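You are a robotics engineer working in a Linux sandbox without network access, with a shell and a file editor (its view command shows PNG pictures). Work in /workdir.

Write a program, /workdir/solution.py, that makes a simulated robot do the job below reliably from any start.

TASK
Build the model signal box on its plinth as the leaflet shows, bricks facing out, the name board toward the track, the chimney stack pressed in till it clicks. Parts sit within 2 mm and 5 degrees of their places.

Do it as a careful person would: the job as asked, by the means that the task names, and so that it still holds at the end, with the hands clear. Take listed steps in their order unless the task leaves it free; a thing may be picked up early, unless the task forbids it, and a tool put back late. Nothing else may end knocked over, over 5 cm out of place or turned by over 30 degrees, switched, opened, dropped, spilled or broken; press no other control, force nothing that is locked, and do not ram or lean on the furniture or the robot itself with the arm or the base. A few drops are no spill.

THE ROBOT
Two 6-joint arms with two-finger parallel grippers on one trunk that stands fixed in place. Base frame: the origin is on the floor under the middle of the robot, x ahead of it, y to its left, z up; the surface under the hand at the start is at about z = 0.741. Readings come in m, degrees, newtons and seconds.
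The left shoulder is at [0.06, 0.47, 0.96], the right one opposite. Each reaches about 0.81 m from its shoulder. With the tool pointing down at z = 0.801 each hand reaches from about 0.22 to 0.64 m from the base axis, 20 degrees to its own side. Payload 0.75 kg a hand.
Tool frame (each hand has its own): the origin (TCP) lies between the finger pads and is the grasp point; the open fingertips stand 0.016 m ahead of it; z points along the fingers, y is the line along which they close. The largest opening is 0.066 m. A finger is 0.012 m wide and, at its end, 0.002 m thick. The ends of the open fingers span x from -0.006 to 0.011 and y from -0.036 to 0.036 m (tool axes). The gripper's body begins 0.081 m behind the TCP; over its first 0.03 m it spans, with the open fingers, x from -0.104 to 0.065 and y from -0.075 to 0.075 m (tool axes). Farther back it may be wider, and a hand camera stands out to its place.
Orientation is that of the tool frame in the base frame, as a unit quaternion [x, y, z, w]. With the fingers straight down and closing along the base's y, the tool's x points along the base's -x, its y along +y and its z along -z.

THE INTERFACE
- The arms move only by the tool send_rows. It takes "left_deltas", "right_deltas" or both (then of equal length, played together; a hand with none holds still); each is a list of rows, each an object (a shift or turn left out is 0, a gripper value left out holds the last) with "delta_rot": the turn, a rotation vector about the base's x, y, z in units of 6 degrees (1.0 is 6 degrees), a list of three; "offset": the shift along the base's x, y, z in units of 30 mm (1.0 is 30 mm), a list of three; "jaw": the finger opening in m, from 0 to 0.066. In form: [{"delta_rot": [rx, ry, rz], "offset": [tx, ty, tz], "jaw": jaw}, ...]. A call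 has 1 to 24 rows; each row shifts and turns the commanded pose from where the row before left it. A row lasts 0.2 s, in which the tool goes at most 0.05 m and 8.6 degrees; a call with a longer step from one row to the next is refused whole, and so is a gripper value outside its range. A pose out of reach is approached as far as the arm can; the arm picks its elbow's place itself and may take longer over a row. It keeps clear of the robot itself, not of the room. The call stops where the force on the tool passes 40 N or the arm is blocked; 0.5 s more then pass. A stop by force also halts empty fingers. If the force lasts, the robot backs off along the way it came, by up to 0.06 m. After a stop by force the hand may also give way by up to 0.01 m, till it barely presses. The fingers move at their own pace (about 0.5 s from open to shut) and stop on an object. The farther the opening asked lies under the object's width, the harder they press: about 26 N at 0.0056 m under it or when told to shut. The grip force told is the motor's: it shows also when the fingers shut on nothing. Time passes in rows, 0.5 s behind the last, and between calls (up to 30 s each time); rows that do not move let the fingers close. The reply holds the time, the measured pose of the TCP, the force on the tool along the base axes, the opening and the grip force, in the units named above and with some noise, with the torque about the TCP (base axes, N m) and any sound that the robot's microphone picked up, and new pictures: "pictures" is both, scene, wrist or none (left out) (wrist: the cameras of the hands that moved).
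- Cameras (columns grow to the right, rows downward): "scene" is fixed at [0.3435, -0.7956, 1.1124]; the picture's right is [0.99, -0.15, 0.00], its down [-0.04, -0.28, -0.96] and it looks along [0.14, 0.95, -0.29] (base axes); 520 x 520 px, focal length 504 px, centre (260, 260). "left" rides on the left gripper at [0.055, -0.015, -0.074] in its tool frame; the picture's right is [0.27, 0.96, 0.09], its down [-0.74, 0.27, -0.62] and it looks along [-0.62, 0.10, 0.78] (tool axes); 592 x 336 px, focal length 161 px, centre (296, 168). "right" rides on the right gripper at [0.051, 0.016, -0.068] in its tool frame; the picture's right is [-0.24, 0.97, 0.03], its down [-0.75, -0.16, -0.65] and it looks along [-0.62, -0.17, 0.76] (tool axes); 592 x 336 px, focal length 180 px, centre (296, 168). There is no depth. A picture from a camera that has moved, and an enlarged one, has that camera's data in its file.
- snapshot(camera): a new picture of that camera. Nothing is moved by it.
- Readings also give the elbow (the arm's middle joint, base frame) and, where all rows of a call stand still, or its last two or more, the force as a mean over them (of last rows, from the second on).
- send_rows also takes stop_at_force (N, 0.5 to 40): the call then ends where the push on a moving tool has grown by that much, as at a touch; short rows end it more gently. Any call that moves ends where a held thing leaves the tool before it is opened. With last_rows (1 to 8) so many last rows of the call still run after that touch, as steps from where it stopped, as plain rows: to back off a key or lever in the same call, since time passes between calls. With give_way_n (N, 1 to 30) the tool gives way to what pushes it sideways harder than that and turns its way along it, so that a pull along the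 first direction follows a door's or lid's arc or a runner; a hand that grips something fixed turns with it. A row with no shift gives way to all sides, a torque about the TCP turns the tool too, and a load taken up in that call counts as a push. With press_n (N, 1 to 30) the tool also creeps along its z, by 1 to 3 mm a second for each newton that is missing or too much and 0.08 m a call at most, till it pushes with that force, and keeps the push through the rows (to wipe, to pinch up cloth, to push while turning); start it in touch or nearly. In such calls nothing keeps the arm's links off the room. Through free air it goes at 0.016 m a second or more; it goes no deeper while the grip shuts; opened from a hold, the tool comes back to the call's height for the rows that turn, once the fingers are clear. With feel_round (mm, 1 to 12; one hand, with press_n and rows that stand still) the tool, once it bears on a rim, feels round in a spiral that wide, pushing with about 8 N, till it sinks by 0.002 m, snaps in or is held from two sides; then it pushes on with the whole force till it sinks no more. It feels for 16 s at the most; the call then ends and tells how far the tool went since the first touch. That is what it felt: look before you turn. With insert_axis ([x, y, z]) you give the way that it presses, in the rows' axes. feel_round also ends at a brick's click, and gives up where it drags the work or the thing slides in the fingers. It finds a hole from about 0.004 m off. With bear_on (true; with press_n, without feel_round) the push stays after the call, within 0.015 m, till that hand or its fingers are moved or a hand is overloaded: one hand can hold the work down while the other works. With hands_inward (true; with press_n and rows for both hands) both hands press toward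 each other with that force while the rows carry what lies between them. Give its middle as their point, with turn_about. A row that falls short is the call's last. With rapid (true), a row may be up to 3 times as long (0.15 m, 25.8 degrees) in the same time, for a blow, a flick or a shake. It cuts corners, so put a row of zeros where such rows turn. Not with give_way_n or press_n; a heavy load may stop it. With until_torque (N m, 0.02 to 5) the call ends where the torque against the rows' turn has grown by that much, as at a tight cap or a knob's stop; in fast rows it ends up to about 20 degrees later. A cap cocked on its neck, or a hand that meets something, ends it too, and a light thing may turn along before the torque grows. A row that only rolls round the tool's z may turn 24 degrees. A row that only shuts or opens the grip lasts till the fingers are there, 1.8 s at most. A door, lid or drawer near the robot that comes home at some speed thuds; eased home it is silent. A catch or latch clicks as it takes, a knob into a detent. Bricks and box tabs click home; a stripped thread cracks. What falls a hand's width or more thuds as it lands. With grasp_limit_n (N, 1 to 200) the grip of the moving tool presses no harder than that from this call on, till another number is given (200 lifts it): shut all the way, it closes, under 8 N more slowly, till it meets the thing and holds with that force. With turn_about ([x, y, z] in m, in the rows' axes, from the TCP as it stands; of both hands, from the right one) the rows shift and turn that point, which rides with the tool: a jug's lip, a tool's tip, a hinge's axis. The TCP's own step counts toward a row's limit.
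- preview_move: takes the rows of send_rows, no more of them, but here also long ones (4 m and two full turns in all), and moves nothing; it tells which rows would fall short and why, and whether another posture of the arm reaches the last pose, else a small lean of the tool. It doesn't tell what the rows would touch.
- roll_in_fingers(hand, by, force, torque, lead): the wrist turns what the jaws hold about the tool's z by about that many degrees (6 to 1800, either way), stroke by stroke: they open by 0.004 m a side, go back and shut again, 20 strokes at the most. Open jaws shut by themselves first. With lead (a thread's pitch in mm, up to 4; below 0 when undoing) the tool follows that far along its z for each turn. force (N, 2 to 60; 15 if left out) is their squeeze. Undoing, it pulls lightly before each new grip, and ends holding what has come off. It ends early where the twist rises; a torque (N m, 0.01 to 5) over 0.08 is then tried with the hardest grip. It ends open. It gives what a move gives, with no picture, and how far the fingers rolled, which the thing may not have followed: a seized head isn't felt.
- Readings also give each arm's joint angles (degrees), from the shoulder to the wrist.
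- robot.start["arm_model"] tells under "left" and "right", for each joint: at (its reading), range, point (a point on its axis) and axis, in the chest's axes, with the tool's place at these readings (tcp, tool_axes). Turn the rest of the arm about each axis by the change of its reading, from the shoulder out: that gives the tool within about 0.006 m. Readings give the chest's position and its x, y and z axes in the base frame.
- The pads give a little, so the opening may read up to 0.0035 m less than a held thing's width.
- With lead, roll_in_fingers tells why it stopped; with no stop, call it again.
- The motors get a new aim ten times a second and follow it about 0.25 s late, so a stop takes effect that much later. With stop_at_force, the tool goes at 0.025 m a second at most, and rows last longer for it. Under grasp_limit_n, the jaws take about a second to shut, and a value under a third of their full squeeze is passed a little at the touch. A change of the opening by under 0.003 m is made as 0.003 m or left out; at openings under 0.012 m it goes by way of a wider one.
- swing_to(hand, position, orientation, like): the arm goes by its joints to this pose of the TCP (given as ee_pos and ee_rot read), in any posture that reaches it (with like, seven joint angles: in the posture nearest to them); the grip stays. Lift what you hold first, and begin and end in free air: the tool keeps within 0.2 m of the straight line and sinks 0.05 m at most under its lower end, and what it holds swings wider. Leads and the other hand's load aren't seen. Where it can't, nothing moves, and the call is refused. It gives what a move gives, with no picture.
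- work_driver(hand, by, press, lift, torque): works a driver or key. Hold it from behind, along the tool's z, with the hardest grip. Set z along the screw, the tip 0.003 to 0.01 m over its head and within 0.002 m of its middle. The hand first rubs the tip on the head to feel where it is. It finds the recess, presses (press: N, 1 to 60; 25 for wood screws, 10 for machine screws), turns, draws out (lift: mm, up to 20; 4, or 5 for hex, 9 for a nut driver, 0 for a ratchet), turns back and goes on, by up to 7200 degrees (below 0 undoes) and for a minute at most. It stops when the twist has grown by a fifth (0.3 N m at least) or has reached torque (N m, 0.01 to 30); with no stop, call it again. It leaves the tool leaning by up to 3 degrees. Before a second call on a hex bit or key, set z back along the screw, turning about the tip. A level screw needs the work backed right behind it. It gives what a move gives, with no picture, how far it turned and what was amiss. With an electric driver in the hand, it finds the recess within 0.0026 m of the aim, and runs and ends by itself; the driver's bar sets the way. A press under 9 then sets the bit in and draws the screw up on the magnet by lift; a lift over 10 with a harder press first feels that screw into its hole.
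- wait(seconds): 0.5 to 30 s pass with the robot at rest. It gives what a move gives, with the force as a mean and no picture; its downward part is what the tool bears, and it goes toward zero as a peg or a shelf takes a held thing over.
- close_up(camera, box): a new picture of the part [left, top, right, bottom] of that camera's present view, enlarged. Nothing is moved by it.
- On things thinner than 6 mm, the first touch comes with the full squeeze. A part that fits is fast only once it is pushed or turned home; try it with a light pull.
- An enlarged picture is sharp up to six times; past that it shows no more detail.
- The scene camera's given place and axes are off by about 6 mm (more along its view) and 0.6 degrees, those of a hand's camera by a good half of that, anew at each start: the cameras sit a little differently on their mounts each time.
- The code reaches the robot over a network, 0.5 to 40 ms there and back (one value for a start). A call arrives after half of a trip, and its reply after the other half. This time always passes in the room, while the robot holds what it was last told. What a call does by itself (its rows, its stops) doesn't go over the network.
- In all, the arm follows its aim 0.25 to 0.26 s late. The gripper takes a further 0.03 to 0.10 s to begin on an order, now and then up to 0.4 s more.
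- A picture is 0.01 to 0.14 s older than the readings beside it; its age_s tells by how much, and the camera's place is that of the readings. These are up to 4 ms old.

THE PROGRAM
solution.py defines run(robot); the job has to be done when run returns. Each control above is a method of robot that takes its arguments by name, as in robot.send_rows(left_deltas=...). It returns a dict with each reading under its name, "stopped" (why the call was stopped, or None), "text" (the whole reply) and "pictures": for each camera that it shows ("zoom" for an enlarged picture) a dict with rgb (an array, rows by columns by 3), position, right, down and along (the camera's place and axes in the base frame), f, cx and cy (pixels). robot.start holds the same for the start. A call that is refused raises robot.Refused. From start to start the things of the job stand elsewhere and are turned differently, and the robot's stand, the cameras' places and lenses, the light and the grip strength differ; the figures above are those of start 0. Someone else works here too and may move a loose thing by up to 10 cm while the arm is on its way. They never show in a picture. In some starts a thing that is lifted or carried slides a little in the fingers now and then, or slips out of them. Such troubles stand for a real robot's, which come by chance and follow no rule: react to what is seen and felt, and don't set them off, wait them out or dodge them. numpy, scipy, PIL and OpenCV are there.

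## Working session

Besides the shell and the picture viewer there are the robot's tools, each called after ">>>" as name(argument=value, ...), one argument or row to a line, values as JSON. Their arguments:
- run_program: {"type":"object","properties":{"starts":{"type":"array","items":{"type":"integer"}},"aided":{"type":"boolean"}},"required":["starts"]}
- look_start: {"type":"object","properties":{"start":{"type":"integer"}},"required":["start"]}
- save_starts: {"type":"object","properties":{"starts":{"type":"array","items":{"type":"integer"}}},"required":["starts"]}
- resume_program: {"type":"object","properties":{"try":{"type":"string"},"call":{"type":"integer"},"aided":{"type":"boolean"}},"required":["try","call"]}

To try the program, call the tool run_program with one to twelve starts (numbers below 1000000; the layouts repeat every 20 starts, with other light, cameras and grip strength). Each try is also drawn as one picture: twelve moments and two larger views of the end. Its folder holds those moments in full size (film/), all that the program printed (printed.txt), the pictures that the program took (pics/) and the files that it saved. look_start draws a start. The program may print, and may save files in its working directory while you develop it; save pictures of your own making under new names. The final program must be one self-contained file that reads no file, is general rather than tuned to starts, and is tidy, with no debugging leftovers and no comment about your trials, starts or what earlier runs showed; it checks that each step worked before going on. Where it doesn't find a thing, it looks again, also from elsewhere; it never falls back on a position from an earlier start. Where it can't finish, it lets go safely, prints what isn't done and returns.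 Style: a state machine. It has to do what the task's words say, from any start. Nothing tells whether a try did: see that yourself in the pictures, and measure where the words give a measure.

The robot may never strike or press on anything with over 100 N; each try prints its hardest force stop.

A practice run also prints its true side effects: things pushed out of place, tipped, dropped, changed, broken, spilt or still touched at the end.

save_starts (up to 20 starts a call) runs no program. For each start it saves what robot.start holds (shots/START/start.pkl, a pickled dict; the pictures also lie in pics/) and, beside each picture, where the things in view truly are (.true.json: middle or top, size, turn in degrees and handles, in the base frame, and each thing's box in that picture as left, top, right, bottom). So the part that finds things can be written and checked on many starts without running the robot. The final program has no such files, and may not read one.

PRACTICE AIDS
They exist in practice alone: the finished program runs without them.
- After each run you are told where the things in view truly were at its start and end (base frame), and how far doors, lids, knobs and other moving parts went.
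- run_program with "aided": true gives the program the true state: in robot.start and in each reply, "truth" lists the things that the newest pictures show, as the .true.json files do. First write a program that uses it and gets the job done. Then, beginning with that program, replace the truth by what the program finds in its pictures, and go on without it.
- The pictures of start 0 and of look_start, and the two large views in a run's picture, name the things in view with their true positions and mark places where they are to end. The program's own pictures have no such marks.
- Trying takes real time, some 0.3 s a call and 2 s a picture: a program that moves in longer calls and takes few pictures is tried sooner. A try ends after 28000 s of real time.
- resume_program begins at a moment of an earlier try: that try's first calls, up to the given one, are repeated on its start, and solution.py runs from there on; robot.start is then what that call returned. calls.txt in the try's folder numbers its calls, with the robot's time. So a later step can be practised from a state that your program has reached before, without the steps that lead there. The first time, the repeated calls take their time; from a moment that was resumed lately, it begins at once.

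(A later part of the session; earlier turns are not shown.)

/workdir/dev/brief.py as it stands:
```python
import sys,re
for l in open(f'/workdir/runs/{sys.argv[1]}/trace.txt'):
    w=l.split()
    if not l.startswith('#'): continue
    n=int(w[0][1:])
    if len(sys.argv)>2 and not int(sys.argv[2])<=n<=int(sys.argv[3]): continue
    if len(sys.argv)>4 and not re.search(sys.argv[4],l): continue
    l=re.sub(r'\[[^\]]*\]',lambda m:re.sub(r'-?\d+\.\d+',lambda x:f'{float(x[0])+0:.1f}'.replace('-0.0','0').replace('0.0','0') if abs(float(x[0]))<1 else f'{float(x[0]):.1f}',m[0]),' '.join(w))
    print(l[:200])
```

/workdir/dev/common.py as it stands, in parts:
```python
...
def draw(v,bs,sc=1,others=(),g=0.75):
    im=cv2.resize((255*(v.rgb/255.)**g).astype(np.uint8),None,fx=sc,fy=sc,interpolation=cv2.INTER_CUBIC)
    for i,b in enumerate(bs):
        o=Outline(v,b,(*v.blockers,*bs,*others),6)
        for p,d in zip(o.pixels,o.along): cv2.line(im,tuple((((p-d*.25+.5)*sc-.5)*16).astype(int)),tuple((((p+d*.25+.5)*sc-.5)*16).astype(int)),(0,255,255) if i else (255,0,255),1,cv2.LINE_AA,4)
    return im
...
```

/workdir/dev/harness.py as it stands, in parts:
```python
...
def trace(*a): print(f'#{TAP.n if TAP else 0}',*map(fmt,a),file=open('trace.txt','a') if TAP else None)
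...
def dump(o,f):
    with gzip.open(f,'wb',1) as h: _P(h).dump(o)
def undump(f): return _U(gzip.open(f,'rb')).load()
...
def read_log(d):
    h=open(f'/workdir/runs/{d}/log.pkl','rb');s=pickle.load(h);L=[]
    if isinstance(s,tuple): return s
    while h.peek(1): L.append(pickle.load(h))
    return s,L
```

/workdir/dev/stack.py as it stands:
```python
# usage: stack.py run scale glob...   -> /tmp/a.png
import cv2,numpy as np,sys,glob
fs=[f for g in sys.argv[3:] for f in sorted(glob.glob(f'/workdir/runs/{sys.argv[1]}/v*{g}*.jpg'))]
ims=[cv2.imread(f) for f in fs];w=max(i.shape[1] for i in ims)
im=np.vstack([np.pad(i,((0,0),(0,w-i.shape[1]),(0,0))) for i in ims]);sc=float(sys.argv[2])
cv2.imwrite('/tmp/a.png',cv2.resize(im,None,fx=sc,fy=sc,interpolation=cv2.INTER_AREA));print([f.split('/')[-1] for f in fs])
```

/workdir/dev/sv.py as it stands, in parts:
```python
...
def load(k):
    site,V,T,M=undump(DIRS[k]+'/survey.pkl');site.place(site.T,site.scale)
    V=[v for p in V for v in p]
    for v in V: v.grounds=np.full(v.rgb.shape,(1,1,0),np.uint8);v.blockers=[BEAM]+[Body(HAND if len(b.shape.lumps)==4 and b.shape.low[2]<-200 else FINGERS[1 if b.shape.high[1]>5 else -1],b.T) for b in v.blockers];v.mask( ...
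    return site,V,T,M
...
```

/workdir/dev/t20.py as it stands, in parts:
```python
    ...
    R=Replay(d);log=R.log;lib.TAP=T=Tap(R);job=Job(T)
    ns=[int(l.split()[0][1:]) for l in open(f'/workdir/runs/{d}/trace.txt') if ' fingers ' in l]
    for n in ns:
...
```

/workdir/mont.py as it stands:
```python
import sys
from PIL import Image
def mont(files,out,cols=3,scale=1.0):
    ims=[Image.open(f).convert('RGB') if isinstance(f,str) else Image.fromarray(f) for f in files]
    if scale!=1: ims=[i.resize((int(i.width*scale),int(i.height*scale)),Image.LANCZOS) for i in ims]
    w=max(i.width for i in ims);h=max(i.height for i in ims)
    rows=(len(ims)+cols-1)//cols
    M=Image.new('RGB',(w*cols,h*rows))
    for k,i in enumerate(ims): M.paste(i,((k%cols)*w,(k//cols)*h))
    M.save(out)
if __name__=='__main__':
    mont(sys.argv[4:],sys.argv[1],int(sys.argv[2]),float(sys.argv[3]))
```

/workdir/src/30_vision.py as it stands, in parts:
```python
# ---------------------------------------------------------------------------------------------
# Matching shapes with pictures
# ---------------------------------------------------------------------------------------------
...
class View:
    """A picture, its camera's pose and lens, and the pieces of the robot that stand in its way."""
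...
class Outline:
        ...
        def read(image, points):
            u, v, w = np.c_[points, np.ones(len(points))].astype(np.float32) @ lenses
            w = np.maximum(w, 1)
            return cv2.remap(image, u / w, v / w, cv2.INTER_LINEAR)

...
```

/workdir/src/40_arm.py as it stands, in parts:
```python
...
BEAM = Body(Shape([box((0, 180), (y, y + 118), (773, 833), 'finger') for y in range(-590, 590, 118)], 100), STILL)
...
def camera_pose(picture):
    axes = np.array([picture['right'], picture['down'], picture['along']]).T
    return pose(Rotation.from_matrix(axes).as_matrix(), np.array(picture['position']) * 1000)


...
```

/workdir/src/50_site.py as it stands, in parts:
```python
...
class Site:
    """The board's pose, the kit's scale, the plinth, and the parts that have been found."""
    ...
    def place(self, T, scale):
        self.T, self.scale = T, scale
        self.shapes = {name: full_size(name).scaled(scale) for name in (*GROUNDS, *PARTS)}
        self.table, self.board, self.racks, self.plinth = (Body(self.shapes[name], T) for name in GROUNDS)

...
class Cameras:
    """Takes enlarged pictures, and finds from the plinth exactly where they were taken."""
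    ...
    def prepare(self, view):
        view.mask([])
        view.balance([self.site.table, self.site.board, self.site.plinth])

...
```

```bash
cd /workdir; cp solution.py dev/solution_023.py; awk 'NR%2==0{if($3>m)m=$3}END{print m}' /tmp/mem.log; python dev/brief.py 023_start37 0 420 | grep -v "sight\|lower\|stock" | cut -c1-170 | head -120
```

```text
2379
#0 STATE CALIBRATE flue wall t 1 cpu 1 MB 99
#7 fingers 0.86 [1.5 -2.5 -6.1 0.2 0.2 -0.3]
#51 fingers 0.83 [-4.1 4.7 -2.5 0 -0.1 -0.2]
#94 scene 0.63 [10.7 -2.2 -4.3 -0.6 -0.4 1.5]
#160 seek roof roof 2.25 2.25 [179.3 41.9 -0.3]
#160 seek floor floor 2.12 2.12 [-143.5 190.2 -3.9]
#160 seek cabin cabin 1.62 1.62 [127.0 122.2 0.1]
#160 seek stairs stairs 1.65 1.65 [257.6 134.3 -0.7]
#160 seek lever frame lever frame 1.47 1.47 [136.7 -96.5 1.1]
#160 seek stove stove 1.92 1.92 [236.1 200.7 -6.6]
#160 seek two-window wall two-window wall 1.76 1.76 [-229.7 98.3 0.2]
#160 seek flue wall flue wall 1.62 1.62 [-232.9 46.3 -0.5]
#160 seek desk desk 1.60 1.60 [227.7 -67.8 0.6]
#160 seek door wall door wall 1.61 1.61 [-259.9 -19.3 -1.0]
#160 seek chimney chimney 1.55 1.55 [-194.1 -6.2 6.5]
#160 seek one-window wall one-window wall 1.40 1.40 [-189.7 -31.2 0.3]
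#160 STATE SURVEY flue wall t 351 cpu 97 MB 437
#176 STATE INSPECT flue wall t 377 cpu 98 MB 437
#183 inspect flue wall flue wall 1.55 [4.1 0.3 0.8 0.1 -0.3 0.1]
#183 ===== flue wall left 0.89 lean 7.66 cant 1.62 [-0.8 0 30.0]
#183 STATE PICK flue wall t 390 cpu 100 MB 437
#186 refine flue wall 0.89 0.42 [0.5 3.5 0 -0.4 -1.3 -0.1]
#189 refine flue wall 0.88 0.47 [0.2 0.1 0.1 0.6 -0.2 -0.1]
#194 closed 2.50 3.30
#198 measure 0.71 [0.7 0.7] 0.29 [-3.3 1.2 -0.2 1.1 0 0.3]
#198 grip vs plan [-3.5 -0.4 -1.5 1.2 0.2 -0.1] askew 1.19
#198 STATE CARRY flue wall t 409 cpu 101 MB 437
#198 carry Way 0.70
#198 STATE INSERT flue wall t 409 cpu 101 MB 437
#200 watcher [71.0 3.1 131.9 -99.5 32.1 164.0] [110.3 -213.9 206.9]
#202 -- attempt 0 (1, 1) 0.00 2
#203 go [68.0 -9.1 2.1 0.7] togo [1.7 1.4] depths [-19.5 -20.0 -22.7 -23.2] err [-0.4 -0.3 1.6] Fz 4.70
#204 go [59.4 -9.1 2.1 0.2] togo [1.6 1.4] depths [-10.9 -11.4 -14.0 -14.6] err [-0.3 0.1 0] Fz 3.50
#207 slid 0.77 [1.1 -0.3 0] 0.98 [0.1 -0.7 -0.2] 0.73 [-0.2 0 -0.5] 0.69 [-0.1 -0.2 -1.3] plays
#207 measure 0.63 [0.6 0.4 0.9] 0.25 [-3.0 -0.2 0.1 0.3 0.1 -0.9]
#207 SEEN [58.5 -9.4 1.2 0.4] togo [-2.1 1.8] depths [-10.7 -11.2 -12.6 -13.1] Fz 3.50
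#208 go [54.5 -8.9 1.5 0.4] togo [0.7 2.4] depths [-6.4 -6.9 -8.8 -9.3] err [0.6 -1.1 -0.9] Fz 0.70
#209 go [51.7 -8.8 1.9 0.5] togo [1.2 1.0] depths [-3.4 -3.9 -6.2 -6.8] err [0.1 0.3 -1.2] Fz -3.00
#210 go [51.7 -8.8 1.9 0.5] togo [1.3 1.0] depths [-3.4 -3.9 -6.2 -6.8] err [0 0.3 0.8] Fz -2.80
#211 go [45.6 -9.0 1.8 0.6] togo [0.4 1.1] depths [2.7 2.2 -0.1 -0.6] err [0.9 0.2 -1.6] Fz 2.40
#212 go [45.1 -9.2 2.2 0.8] togo [0.3 0.7] depths [3.6 3.0 0.1 -0.4] err [-0.7 -1.3 1.1] Fz -2.20
#213 go [45.1 -9.2 2.2 0.6] togo [-0.1 0.3] depths [3.5 3.0 0.1 -0.4] err [-0.8 -1.4 2.0] Fz -2.50
#214 go [44.9 -9.5 2.5 0.8] togo [-0.1 0] depths [3.9 3.4 0.1 -0.4] err [-0.9 -1.6 1.8] Fz -0.60
#215 go [45.3 -9.2 2.4 0.3] togo [0.1 -0.6] depths [3.4 2.9 -0.2 -0.7] err [-1.4 -0.8 2.6] Fz 2.40
#218 slid 0.75 [0.3 0.1 0] 0.96 [0.1 -0.4 -0.1] 0.71 [0 -0.2 -0.6] 0.68 [0.1 -0.3 -0.1] plays
#218 measure 0.64 [0.5 0.4 0.9] 0.25 [-0.3 0.1 0.1 -0.1 0.2 0.1]
#218 SEEN [45.2 -9.2 2.5 0.6] togo [-0.1 -0.9] depths [3.6 3.1 -0.2 -0.7] Fz 2.40
#219 go [45.4 -9.3 1.9 0.4] togo [-0.2 -0.3] depths [3.0 2.4 0.1 -0.4] err [-0.2 0 2.4] Fz 1.80
#220 go [45.4 -9.3 2.0 0.4] togo [-0.1 -0.2] depths [3.0 2.5 -0.1 -0.6] err [-0.5 -0.2 1.7] Fz 3.20
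#221 go [45.3 -9.0 2.2 0.6] togo [-0.2 -0.7] depths [3.2 2.7 -0.1 -0.6] err [-0.6 -0.1 1.8] Fz 0.70
#222 go [45.2 -9.1 2.1 0.6] togo [-0.2 -0.6] depths [3.3 2.8 0.1 -0.5] err [-0.9 -0.2 1.9] Fz 5.40
#225 slid 0.75 [0.1 0.1 0] 0.96 [0 -0.1 0.1] 0.72 [0.1 -0.2 -0.6] 0.68 [0 -0.1 0.1] plays
#225 measure 0.64 [0.5 0.4 0.9] 0.25 [0 0.1 0 -0.1 0 0]
#225 SEEN [45.4 -8.9 2.1 0.5] togo [-0.2 -0.7] depths [3.1 2.6 -0.1 -0.6] Fz 5.40
#226 go [45.5 -9.1 2.1 0.6] togo [0.3 0.1] depths [3.1 2.5 -0.2 -0.7] err [-0.7 -0.5 2.0] Fz 4.30
#227 go [45.5 -9.3 2.0 0.7] togo [0.4 0] depths [3.0 2.5 -0.1 -0.7] err [-1.2 -0.9 1.9] Fz -0.50
#228 go [45.3 -9.3 2.2 0.7] togo [-0.3 -0.2] depths [3.3 2.8 -0.1 -0.6] err [-1.1 -1.0 1.7] Fz -3.00
#229 go [45.3 -9.0 2.2 0.7] togo [-0.5 -0.9] depths [3.3 2.8 -0.1 -0.6] err [-1.0 -0.6 2.0] Fz 3.20
#232 slid 0.75 [0.1 0 0.1] 0.96 [-0.1 -0.3 -0.1] 0.71 [0.2 -0.3 -0.8] 0.68 [0 -0.3 -0.1] plays
#232 measure 0.65 [0.6 0.4 0.9] 0.25 [0 -0.1 0 0.2 0.1 0.2]
#232 SEEN [45.1 -9.2 2.4 0.7] togo [-0.2 -0.8] depths [3.6 3.1 -0.1 -0.6] Fz 3.20
#233 go [73.0 -9.1 1.9 0.5] togo [1.1 1.1] depths [-24.6 -25.1 -27.5 -28.1] err [0.2 0.2 -1.5] Fz -7.80
#233 -- attempt 1 (1, 1) 0.00 2
#234 go [66.8 -9.2 1.9 0.4] togo [1.6 2.0] depths [-18.5 -19.1 -21.4 -21.9] err [-0.3 -0.6 0.4] Fz 3.70
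#235 go [58.9 -9.1 1.8 0.4] togo [1.1 1.4] depths [-10.7 -11.2 -13.4 -13.9] err [0.2 -0.1 -0.5] Fz 4.00
#238 slid 0.77 [0.2 -0.1 0] 0.97 [-0.1 -0.3 0.1] 0.73 [0.1 -0.3 -0.9] 0.69 [0 -0.3 0] plays
#238 measure 0.62 [0.6 0.4 0.8] 0.24 [-0.1 -0.2 -0.1 0 -0.3 0.2]
#238 SEEN [58.8 -9.2 2.0 0.1] togo [1.3 2.0] depths [-10.4 -11.0 -13.4 -13.9] Fz 4.00
#239 go [55.5 -9.0 2.0 0.7] togo [0.9 1.2] depths [-7.0 -7.6 -10.2 -10.7] err [0.4 -0.1 0.1] Fz 4.10
#240 go [54.8 -9.3 2.6 0.4] togo [3.4 2.7] depths [-5.9 -6.5 -9.9 -10.4] err [-2.0 -1.3 1.9] Fz 3.90
#241 go [48.0 -8.9 1.3 0.7] togo [-1.9 -0.1] depths [-0.1 -0.6 -2.1 -2.6] err [3.2 1.2 -2.9] Fz 1.50
#242 go [46.6 -8.9 1.9 0.6] togo [0.8 0.9] depths [1.7 1.2 -1.1 -1.6] err [0.5 0.3 -0.6] Fz 1.10
#243 go [45.6 -8.8 2.1 0.3] togo [1.2 -0.6] depths [2.9 2.4 -0.3 -0.8] err [-1.6 0.4 0.8] Fz -2.50
#244 go [45.2 -9.1 2.4 0.4] togo [-0.2 -0.9] depths [3.5 3.0 0 -0.6] err [-1.0 0.5 1.4] Fz -2.40
#245 go [45.4 -9.1 2.4 0.4] togo [-0.2 -0.3] depths [3.3 2.8 -0.2 -0.8] err [-1.2 -0.2 2.3] Fz 2.00
#246 go [45.2 -9.1 2.4 0.7] togo [-0.1 -0.7] depths [3.6 3.1 -0.1 -0.6] err [-1.5 -0.2 1.9] Fz 3.90
#249 slid 0.74 [0 0 0] 0.95 [-0.1 0.1 -0.2] 0.70 [0.2 -0.4 -0.8] 0.68 [-0.1 0.1 0] plays
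#249 measure 0.64 [0.6 0.4 0.9] 0.25 [0.1 0.1 0.1 0 0.3 0]
#249 SEEN [45.1 -9.1 2.4 1.0] togo [-0.1 -1.1] depths [3.7 3.1 -0.1 -0.6] Fz 3.90
#250 go [45.4 -9.4 2.0 0.3] togo [-0.1 -0.2] depths [3.1 2.5 0 -0.5] err [-0.3 0 2.4] Fz 1.80
#251 go [45.2 -8.9 2.3 0.6] togo [0.6 -1.1] depths [3.4 2.9 0 -0.5] err [-1.2 0.5 1.6] Fz 1.70
#252 go [44.9 -9.1 2.2 0.6] togo [0.4 -0.6] depths [3.7 3.2 0.3 -0.2] err [-1.6 -0.2 1.7] Fz 6.00
#253 go [44.7 -9.4 2.4 0.6] togo [0.1 -0.6] depths [4.0 3.5 0.4 -0.2] err [-1.8 -0.3 1.8] Fz -1.20
#256 slid 0.75 [0.1 -0.1 0] 0.96 [0.1 -0.1 0.3] 0.71 [0.1 -0.3 -0.9] 0.68 [-0.1 0 0] plays
#256 measure 0.67 [0.6 0.4 0.9] 0.23 [0.1 0 0 -0.2 -0.1 0.2]
#256 SEEN [45.0 -9.2 2.6 0.5] togo [0.3 -0.4] depths [3.8 3.3 -0.1 -0.6] Fz -1.20
#257 go [45.4 -9.0 1.9 0.5] togo [0.2 -0.5] depths [3.0 2.4 0 -0.5] err [-0.7 0.1 2.6] Fz 1.60
#258 go [45.2 -8.9 2.1 0.6] togo [0.1 -0.8] depths [3.2 2.7 0.1 -0.5] err [-0.9 0.2 1.6] Fz -2.80
#259 go [45.4 -9.1 2.2 0.6] togo [-0.2 -0.7] depths [3.2 2.7 -0.2 -0.7] err [-1.0 0.1 2.0] Fz -4.30
#260 go [45.4 -9.1 2.2 0.6] togo [-0.2 -0.6] depths [3.2 2.7 -0.2 -0.7] err [-1.2 -0.1 2.0] Fz 4.90
#263 slid 0.75 [0 0 0] 0.95 [0.1 -0.1 -0.2] 0.71 [0.1 -0.4 -0.9] 0.68 [0 -0.1 0] plays
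#263 measure 0.65 [0.6 0.4 0.9] 0.23 [-0.1 0 0.1 0 0.1 0]
#263 SEEN [45.2 -9.1 2.2 0.7] togo [-0.2 -0.7] depths [3.5 2.9 0 -0.5] Fz 4.90
#264 go [72.4 -9.0 1.8 0.3] togo [0.1 1.4] depths [-24.1 -24.7 -26.9 -27.4] err [1.2 0 -2.0] Fz -7.20
#264 -- attempt 2 (-1, 1) 0.00 2
#265 go [66.3 -8.7 -2.0 -0.6] togo [3.1 1.7] depths [-17.9 -18.4 -21.0 -21.5] err [1.8 -0.5 -0.1] Fz -1.00
#266 go [58.5 -8.7 -1.9 -0.7] togo [1.2 0.5] depths [-10.2 -10.7 -13.1 -13.6] err [-0.1 0.7 -0.9] Fz 2.60
#269 slid 0.77 [0.3 0 0] 0.97 [0 -0.2 0] 0.74 [0.1 -0.4 -1.0] 0.69 [0 -0.3 0] plays
#269 measure 0.64 [0.6 0.4 0.9] 0.26 [0 -0.2 -0.1 0.1 -0.2 0.3]
#269 SEEN [58.4 -8.8 -1.6 -0.9] togo [1.0 0.5] depths [-10.2 -10.7 -12.7 -13.2] Fz 2.60
#270 go [57.0 -9.4 -1.7 -0.4] togo [-1.0 2.5] depths [-8.8 -9.4 -11.4 -11.9] err [-2.2 -1.2 1.6] Fz 1.90
#271 go [51.2 -9.2 -1.9 -0.5] togo [1.4 0.5] depths [-2.8 -3.4 -5.8 -6.3] err [0.1 0.9 -1.7] Fz 1.10
#272 go [51.4 -9.0 -2.1 -0.5] togo [1.4 0] depths [-2.9 -3.4 -6.1 -6.6] err [0.1 1.3 0.5] Fz -0.60
#273 go [48.5 -9.2 -1.9 -0.6] togo [0.3 1.0] depths [-0.1 -0.7 -3.1 -3.6] err [-1.0 0.2 1.3] Fz 3.20
#274 go [48.5 -9.2 -1.9 -0.6] togo [0 1.4] depths [-0.1 -0.7 -3.1 -3.6] err [-1.3 -0.2 2.1] Fz 5.20
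#275 go [48.4 -9.2 -1.8 -0.8] togo [-0.3 1.4] depths [-0.2 -0.7 -2.9 -3.4] err [-1.6 -0.3 2.8] Fz 7.60
#276 go [48.5 -9.0 -1.9 -0.3] togo [0.4 0.9] depths [-0.1 -0.7 -3.1 -3.6] err [0.8 -1.2 1.9] Fz 4.30
#277 go [48.5 -9.0 -1.9 -0.2] togo [0.3 1.0] depths [-0.1 -0.7 -3.0 -3.6] err [1.2 -1.9 1.9] Fz 4.70
#278 go [48.5 -9.0 -1.9 -0.2] togo [0.2 0.9] depths [-0.1 -0.7 -3.0 -3.6] err [1.5 -2.6 1.9] Fz 3.60
#279 go [48.5 -9.1 -2.0 0] togo [0.1 1.0] depths [-0.1 -0.6 -3.1 -3.6] err [1.8 -3.3 1.9] Fz 1.50
#282 slid 0.73 [0.9 -0.1 0.1] 0.95 [-0.4 -0.8 -0.1] 0.66 [0 0.4 0.2] 0.69 [-0.1 -0.8 -0.1] plays
#282 measure 0.63 [0.6 0.5 0.8] 0.23 [-0.2 0 -0.1 0.2 -0.1 0.2]
#282 SEEN [48.3 -9.2 -1.8 -0.1] togo [0.2 0.8] depths [-0.1 -0.6 -2.8 -3.3] Fz 1.50
#283 go [48.2 -8.9 -1.9 -0.7] togo [-1.4 -1.0] depths [0.1 -0.4 -2.8 -3.3] err [-1.1 0.4 1.6] Fz 1.10
#286 slid 0.74 [0.6 -0.1 0] 0.96 [0 -0.7 0] 0.67 [-0.1 0.2 -0.1] 0.69 [-0.2 -0.6 0] plays
#286 measure 0.69 [0.8 0.5 0.8] 0.22 [0.1 1.2 0 -1.3 0.2 0.7]
#286 SEEN [49.3 -7.6 -1.2 -0.7] togo [-1.9 -1.8] depths [-1.5 -1.9 -3.4 -3.8] Fz 1.10
#287 go [73.7 -8.6 -1.9 -0.3] togo [0.9 0.5] depths [-25.4 -25.9 -28.3 -28.8] err [-0.4 0.9 -0.7] Fz -6.60
#287 -- attempt 3 (-1, 1) 0.00 2
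#288 go [68.9 -9.0 -1.7 -0.5] togo [-1.0 2.2] depths [-20.7 -21.2 -23.4 -23.9] err [-2.3 -0.9 2.5] Fz 3.50
```

```bash
cd /workdir && ls runs/023_start37 | head -40; python dev/stack.py 023_start37 0.8 183 198 207
```

```text
calls.txt
film
film.png
k0176_INSPECT.pkl
k0198_CARRY.pkl
k0382_RECOVER.pkl
k0388_CARRY.pkl
k0402_INSPECT.pkl
k0428_CARRY.pkl
k0448_CARRY.pkl
k0502_RECOVER.pkl
k0526_INSPECT.pkl
k0537_RECOVER.pkl
k0563_INSPECT.pkl
k0572_RECOVER.pkl
k0607_INSPECT.pkl
k0618_RECOVER.pkl
k0644_INSPECT.pkl
k0653_RECOVER.pkl
k0679_INSPECT.pkl
k0703_CARRY.pkl
k0704_RECOVER.pkl
k0710_CARRY.pkl
log.pkl
pics
printed.txt
solution.py
trace.txt
v0007_fingers.jpg
v0051_fingers.jpg
v0183_examine.jpg
v0186_refine.jpg
v0189_refine.jpg
v0198_held.jpg
v0207_held.jpg
v0218_held.jpg
v0225_held.jpg
v0232_held.jpg
v0238_held.jpg
v0249_held.jpg
['v0183_examine.jpg', 'v0198_held.jpg', 'v0207_held.jpg']
```

View /tmp/a.png

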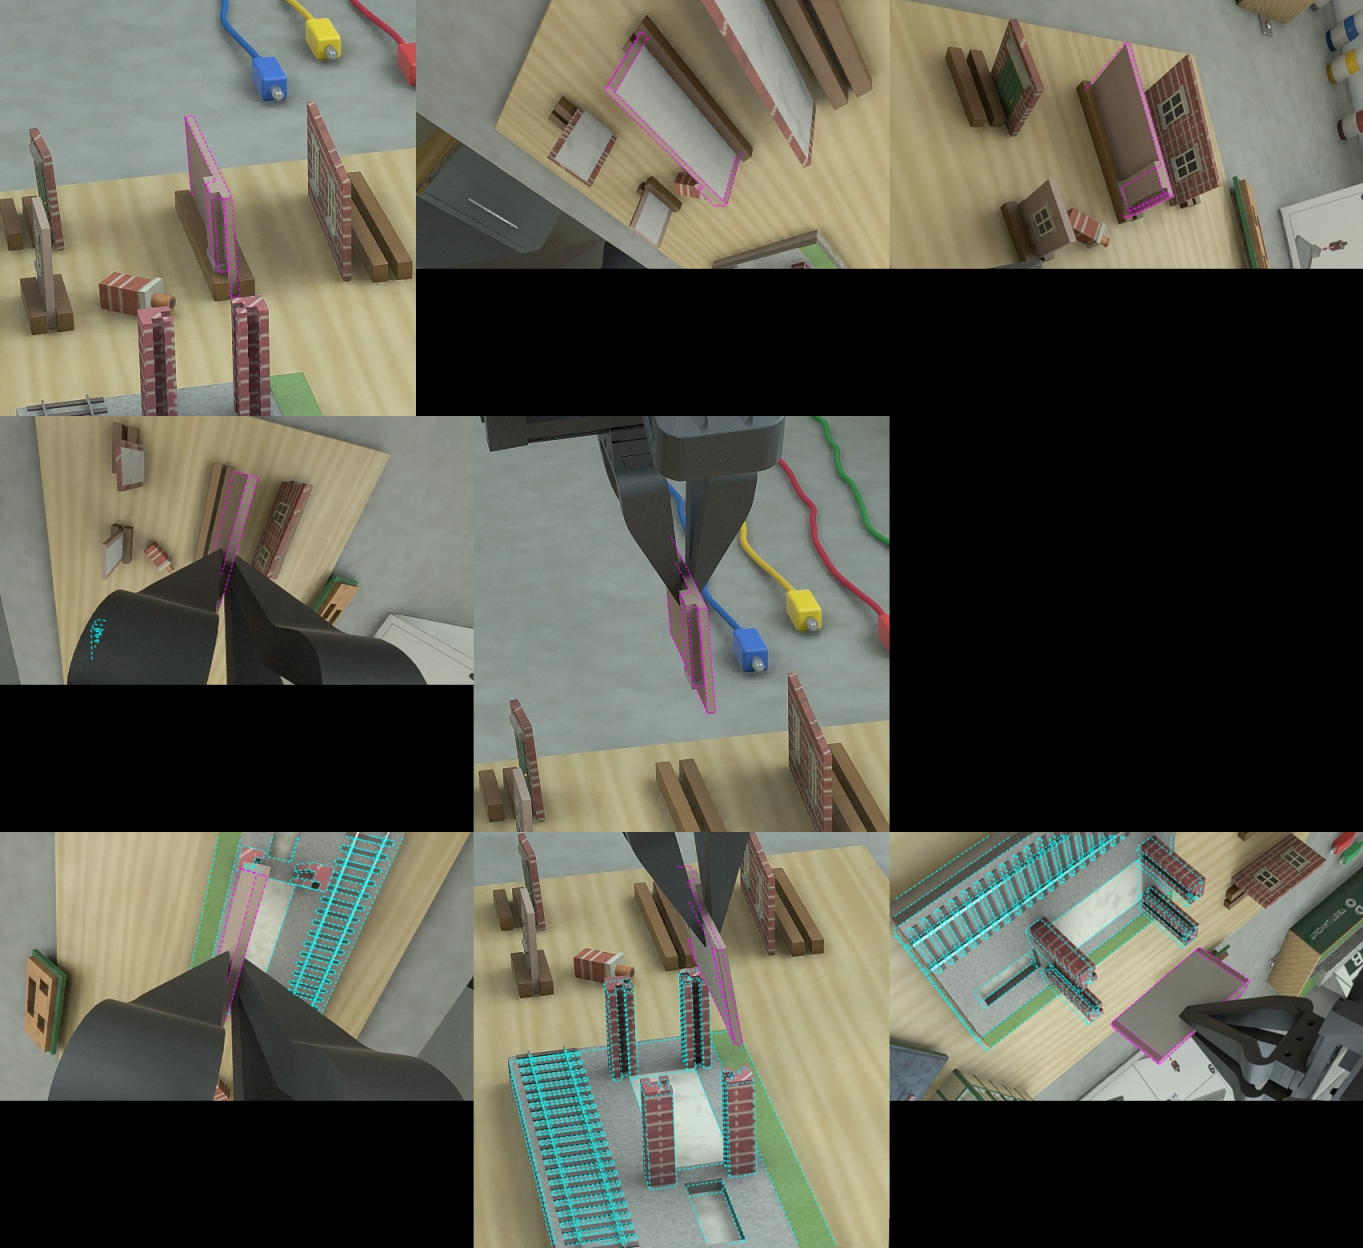

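```bash
cd /workdir/dev && cat > t33.py <<'EOF'
from lib import *
import glob
exec(open('/workdir/dev/harness.py').read())
for d in sys.argv[1:]:
    f=sorted(glob.glob(f'/workdir/runs/{d}/k*.pkl'))[0]
    job,_=undump(f)[:2];print(d,round(job.site.scale,4),job.site.T[:3,3].round(1),np.degrees(np.arctan2(job.site.T[1,0],job.site.T[0,0])).round(2))
EOF
cat lib.py; cat sv.py | head -30; python t33.py 023_start37 021_start17 023_start24 023_start25 023_start27 023_start22; cd ..; grep sight runs/023_start37/trace.txt | cut -c1-80; grep -h "scene" runs/023*/trace.txt; python - <<'EOF'
import json,glob
for s in (17,4,5,7,2):
    f=glob.glob(f'/workdir/shots/{s}/pics/*scene.true.json')
    d=json.load(open(f[0]));d=d if isinstance(d,list) else d.get('things',d)
    print(s,[(t['name'],t.get('size')) for t in d if 'board' in t['name'] or 'plinth' in t['name'] or 'flue' in t['name']])
EOF
```

```text
import glob,sys,pickle,time,json,os
sys.path.insert(0,'/workdir')
from mont import mont
for f in sorted(glob.glob('/workdir/src/*.py')): exec(compile(open(f).read(),f,'exec'))
exec(open('/workdir/dev/common.py').read())
exec(compile(open('/workdir/dev/harness.py').read(),'harness','exec'))
from lib import *
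import lib
DIRS={int(f.split('start')[1].split('/')[0]):os.path.dirname(f) for f in sorted(glob.glob('/workdir/runs/0[12]*/survey.pkl')) if int(f.split('/')[3][:3]) in (17,18,20,21)}
def load(k):
    site,V,T,M=undump(DIRS[k]+'/survey.pkl');site.place(site.T,site.scale)
    V=[v for p in V for v in p]
    for v in V: v.grounds=np.full(v.rgb.shape,(1,1,0),np.uint8);v.blockers=[BEAM]+[Body(HAND if len(b.shape.lumps)==4 and b.shape.low[2]<-200 else FINGERS[1 if b.shape.high[1]>5 else -1],b.T) for b in v.blockers];v.mask([]);v.balance([site.table,site.board,site.plinth])
    return site,V,T,M
POSES=pickle.load(open('/workdir/dev/poses.pkl','rb'))[0] if os.path.exists('/workdir/dev/poses.pkl') else None
def err(site,n,T,T0):
    m=site.shapes[n].middle;f=PARTS[n].folds
    return np.linalg.norm(apply(T,m)-apply(T0,m)),min(angle(T,T0@turn(Z,360*k/f)) for k in range(f))
023_start37 0.9716 [408.6   0.5 743.9] -90.42
021_start17 0.9718 [410.1   0.8 743.2] -90.35
023_start24 0.9864 [441.6  -9.3 753.7] -93.03
023_start25 0.9637 [427.5 -35.8 760.1] -91.2
023_start27 0.9825 [431.5 -48.6 763.6] -95.06
023_start22 0.9444 [390.9  -3.3 744.2] -97.48
#11 sight 0.96 [1.22 5.89 -9.97 1.52 3.25 -0.41]
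#14 sight 0.93 [1.84 1.50 -1.25 0.35 -0.17 -0.33]
#17 sight 0.94 [0.21 0.97 0.27 0.00 0.05 0.02]
#20 sight 0.89 [-0.18 0.75 0.73 0.09 -0.03 -0.07]
#23 sight 0.94 [-0.24 -0.44 -0.45 -0.28 -0.06 -0.12]
#26 sight 0.94 [-0.11 -0.28 -0.28 0.04 0.00 0.04]
#29 sight 0.92 [-0.63 -0.04 0.16 -0.03 0.18 -0.11]
#33 sight 0.97 [1.13 0.19 0.40 0.08 -0.27 -0.10]
#36 sight 0.96 [0.06 1.11 0.73 0.19 0.15 -0.01]
#39 sight 0.89 [-0.61 0.30 -0.15 0.13 0.11 0.11]
#43 sight 0.93 [0.07 0.32 -0.01 0.04 -0.17 -0.04]
#46 sight 0.95 [0.04 -0.26 0.31 0.04 0.10 -0.08]
#56 sight 0.94 [-5.86 3.68 -0.12 2.46 5.58 -0.86]
#59 sight 0.91 [-0.25 0.51 -0.51 -0.23 -0.25 -0.22]
#62 sight 0.89 [1.03 0.17 0.46 0.09 0.28 -0.12]
#66 sight 0.91 [-0.86 -2.11 -0.84 -0.50 0.18 -0.04]
#69 sight 0.87 [0.25 0.07 0.51 -0.15 -0.05 0.03]
#72 sight 0.91 [-0.34 -0.24 0.09 -0.01 0.03 0.01]
#75 sight 0.89 [-0.01 -0.10 -0.09 -0.01 0.09 0.04]
#78 sight 0.96 [-0.59 0.21 -0.35 -0.05 0.25 0.04]
#81 sight 0.96 [0.84 -0.04 -0.14 -0.03 -0.13 -0.04]
#84 sight 0.97 [-0.40 -0.37 -0.55 0.04 0.08 0.08]
#87 sight 0.94 [-0.29 0.06 -0.20 -0.03 -0.00 0.03]
#90 sight 0.96 [0.16 -0.55 -0.09 -0.00 0.02 -0.05]
#100 scene 0.82 [-9.35 3.75 11.52 0.42 1.27 0.21]
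#93 scene 0.77 [-9.51 -1.37 9.69 -0.64 0.70 0.34]
#99 scene 0.76 [-15.52 -4.25 -1.55 -0.59 1.23 0.57]
#97 scene 0.56 [1.73 18.55 -31.90 0.21 0.03 0.98]
#94 scene 0.63 [10.72 -2.17 -4.34 -0.60 -0.39 1.51]
17 [('flue wall', [0.086, 0.008, 0.046]), ('signal box plinth', [0.185, 0.111, 0.06]), ('signal box kit board', [0.622, 0.282, 0.019])]
4 [('flue wall', [0.087, 0.008, 0.047]), ('signal box plinth', [0.187, 0.112, 0.061]), ('signal box kit board', [0.631, 0.286, 0.02])]
5 [('flue wall', [0.085, 0.008, 0.046]), ('signal box plinth', [0.183, 0.11, 0.06]), ('signal box kit board', [0.616, 0.279, 0.019])]
7 [('flue wall', [0.087, 0.008, 0.047]), ('signal box plinth', [0.187, 0.112, 0.061]), ('signal box kit board', [0.631, 0.286, 0.02])]
2 [('flue wall', [0.084, 0.007, 0.045]), ('signal box plinth', [0.179, 0.108, 0.059]), ('signal box kit board', [0.604, 0.274, 0.019])]
```

```bash
cd /workdir && cat dev/rp.py dev/common.py | head -70; python - <<'EOF'
import cv2,numpy as np
a=cv2.imread('runs/023_start37/v0207_held.jpg');print(a.shape)
c=[cv2.resize(a[0:200,220:420],None,fx=3,fy=3,interpolation=cv2.INTER_CUBIC),cv2.resize(a[30:330,592+130:592+430],None,fx=2,fy=2,interpolation=cv2.INTER_CUBIC),cv2.resize(a[110:310,1112+260:1112+460],None,fx=3,fy=3,interpolation=cv2.INTER_CUBIC)]
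cv2.imwrite('/tmp/a.png',np.hstack(c))
EOF
```

```text
# usage: rp.py run kfile-number ncalls : replay the logged replies through the present code
from lib import *
import lib
d,k,n=sys.argv[1],int(sys.argv[2]),int(sys.argv[3])
lib.TAP=Tap(Replay(d,k),k)
def tr(*a):
    print(f'#{lib.TAP.n}',*map(fmt,a))
    if lib.TAP.n>k+n: sys.exit()
lib.trace=tr;lib.watch=lambda j,s:tr('STATE',s.name);os.chdir('/tmp')
f=glob.glob(f'/workdir/runs/{d}/k{k:04d}*')[0];job,_=undump(f);job.run(State[f.split('/')[-1][6:-4]])

import pickle,time
np.set_printoptions(precision=2,suppress=True,linewidth=200)
TN={'floor':'socketed floor','stairs':'green stair unit','desk':'model desk','stove':'model stove','cabin':'glazed cabin','roof':'slate roof','chimney':'brick chimney stack','plinth':'signal box plinth','board':'signal box kit board'}
def tpose(t): return pose(rot([0,0,np.radians(t['yaw'])]),[t['centre'][0]*1000,t['centre'][1]*1000,t['foot_top_z'][0]*1000])
def tw(T): return twist(T)*[1,1,1,57.3,57.3,57.3]
def draw(v,bs,sc=1,others=(),g=0.75):
    im=cv2.resize((255*(v.rgb/255.)**g).astype(np.uint8),None,fx=sc,fy=sc,interpolation=cv2.INTER_CUBIC)
    for i,b in enumerate(bs):
        o=Outline(v,b,(*v.blockers,*bs,*others),6)
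        for p,d in zip(o.pixels,o.along): cv2.line(im,tuple((((p-d*.25+.5)*sc-.5)*16).astype(int)),tuple((((p+d*.25+.5)*sc-.5)*16).astype(int)),(0,255,255) if i else (255,0,255),1,cv2.LINE_AA,4)
    return im
def true_body(site,name,t):
    sh=site.shapes[name];c=np.array(t['centre'])*1000
    if t['tilt']<10: return Body(sh,shift(c)@turn(Z,t['yaw'])@shift(-sh.middle))
    if t['tilt']>50: return Body(sh,shift(c)@turn(Z,t['yaw'])@resting_turns(name)[1]@shift(-sh.middle))
    return Body(sh,shift(c)@turn(Z,t['yaw'])@shift(-sh.middle))
(520, 1704, 3)
```

View /tmp/a.png

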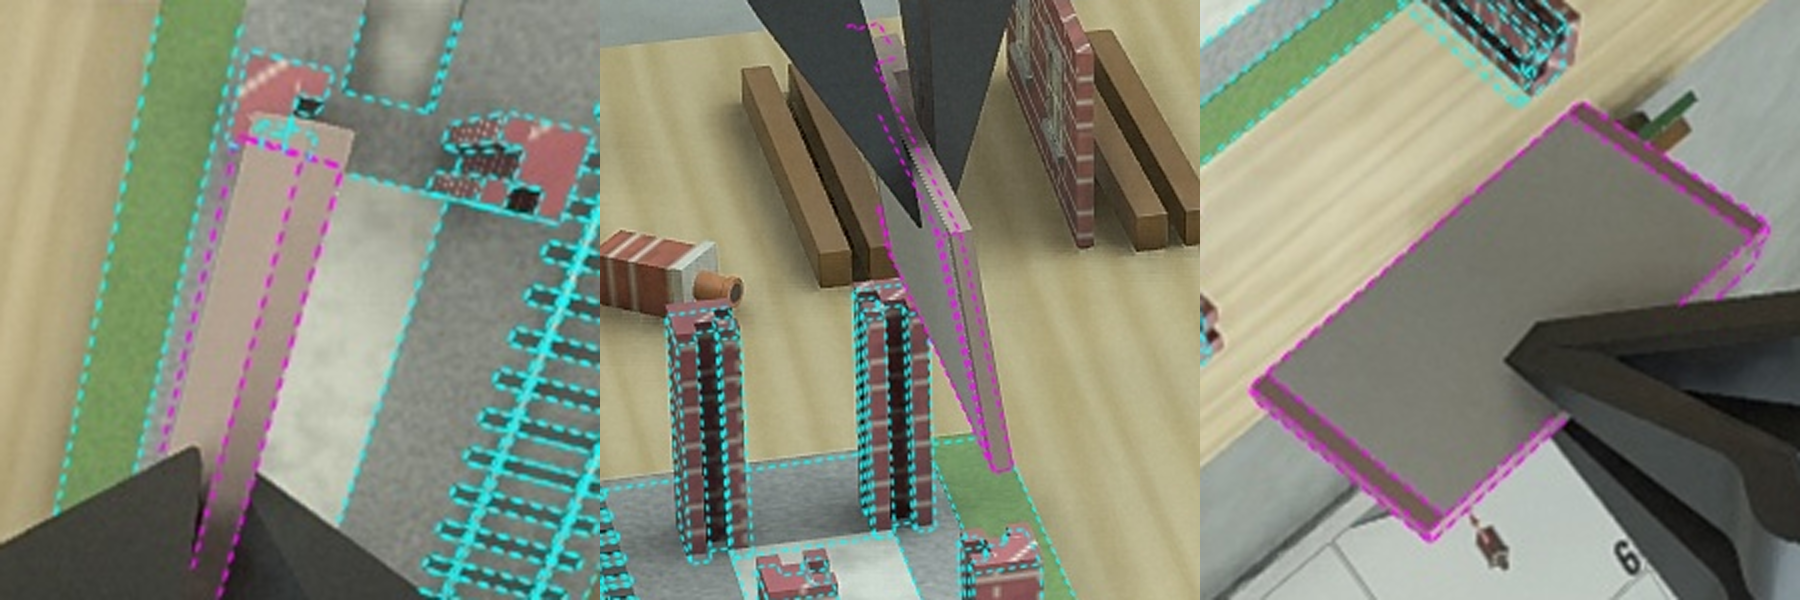

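```bash
cd /workdir/dev && cat > mk_scene.py <<'EOF'
from lib import *
import re
out={}
for d in sorted(os.listdir('/workdir/runs')):
    if int(d[:3])<17: continue
    try:
        l=[l for l in open(f'/workdir/runs/{d}/trace.txt') if ' scene ' in l][0];n=int(l.split()[0][1:])
        f=sorted(glob.glob(f'/workdir/runs/{d}/k*.pkl'))[0];job=undump(f)[0]
        start,log=read_log(d)
        pics=[r for (i,k,a,r) in log if n-1<=i<=n]
        out[d]=dict(T=job.site.T,scale=job.site.scale,given=camera_pose(start['pictures']['scene']),found=job.rig.cameras.scene_pose,pics=[r['pictures']['zoom'] for r in pics],line=l.strip())
        print(d,l.strip(),flush=True)
    except Exception as e: print(d,'skip',repr(e)[:60])
pickle.dump(out,open('scenes.pkl','wb'))
EOF
export OMP_NUM_THREADS=1; python mk_scene.py
```

```text
017_start13 #93 scene 0.74 [-3.68 3.35 2.93 0.70 -0.32 0.69]
017_start19 #91 scene 0.71 [-9.12 -2.09 14.35 -0.18 0.32 -0.03]
017_start2 #89 scene 0.83 [-4.83 -1.51 11.50 -0.41 0.79 -0.03]
017_start6 #94 scene 0.76 [-6.28 1.09 10.87 -0.11 0.11 -0.29]
018_start0 #89 scene 0.72 [-9.79 -2.92 -4.60 -1.14 -0.20 0.32]
018_start1 #89 scene 0.72 [-0.75 6.10 1.74 -0.07 0.17 -0.27]
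018_start10 #93 scene 0.90 [1.86 -0.38 7.17 -0.05 0.29 -0.24]
018_start11 #94 scene 0.71 [-1.68 -2.67 -4.49 0.12 -0.09 0.36]
018_start3 #94 scene 0.75 [9.67 -1.84 7.06 0.14 -0.71 -0.16]
018_start4 #91 scene 0.75 [-7.06 -2.11 8.81 -0.12 0.25 -0.01]
018_start5 #91 scene 0.77 [-20.41 0.62 13.29 0.57 0.64 0.26]
018_start7 #93 scene 0.84 [3.99 1.12 44.21 -0.06 -0.28 -0.45]
018_start8 #91 scene 0.73 [-9.01 -1.68 6.99 -0.19 0.19 -0.04]
018_start9 #88 scene 0.74 [-0.33 6.85 -0.55 -0.01 -0.29 0.22]
020_start12 #104 scene 0.75 [10.43 -1.83 1.30 -0.29 -0.06 -0.93]
020_start14 #98 scene 0.63 [15.71 -3.42 -15.59 -1.11 -0.59 0.66]
020_start15 #95 scene 0.74 [3.69 2.12 2.60 0.45 0.69 0.03]
021_start16 #107 scene 0.84 [3.90 -2.76 10.90 0.24 -0.32 0.17]
021_start17 #94 scene 0.72 [1.04 -0.97 -1.10 -0.68 0.56 0.42]
021_start18 #102 scene 0.76 [3.60 5.69 -4.03 0.19 -0.57 -0.42]
022_start20 skip IndexError('list index out of range')
022_start24 skip IndexError('list index out of range')
022_start25 skip IndexError('list index out of range')
022_start27 #95 scene 0.76 [5.60 3.30 -8.51 -0.43 -0.17 0.62]
022_start37 skip IndexError('list index out of range')
023_start22 #100 scene 0.82 [-9.35 3.75 11.52 0.42 1.27 0.21]
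023_start24 #93 scene 0.77 [-9.51 -1.37 9.69 -0.64 0.70 0.34]
023_start25 #99 scene 0.76 [-15.52 -4.25 -1.55 -0.59 1.23 0.57]
023_start27 #97 scene 0.56 [1.73 18.55 -31.90 0.21 0.03 0.98]
023_start37 #94 scene 0.63 [10.72 -2.17 -4.34 -0.60 -0.39 1.51]
```

```bash
cd /workdir/dev && cat > t34.py <<'EOF'
from lib import *
S=pickle.load(open('scenes.pkl','rb'))
def views(d):
    s=S[d];site=Site();site.place(s['T'],s['scale']);cam=Cameras.__new__(Cameras);cam.site=site
    V=[View('scene',cv2.imdecode(p['rgb'],1),p['f'],np.array([p['cx'],p['cy']])-.5,s['found'].copy(),[BEAM]) for p in s['pics']]
    for v in V: cam.prepare(v)
    return s,site,cam,V
if __name__=='__main__':
  ims=[]
  for d in sys.argv[1:]:
    s,site,cam,V=views(d);ims.append(np.hstack([draw(v,[site.plinth,site.board],1) for v in V]))
  cv2.imwrite('/tmp/a.png',np.vstack(ims)[...,::-1])
EOF
python t34.py 023_start27 023_start37
```

```text
(no output)
```

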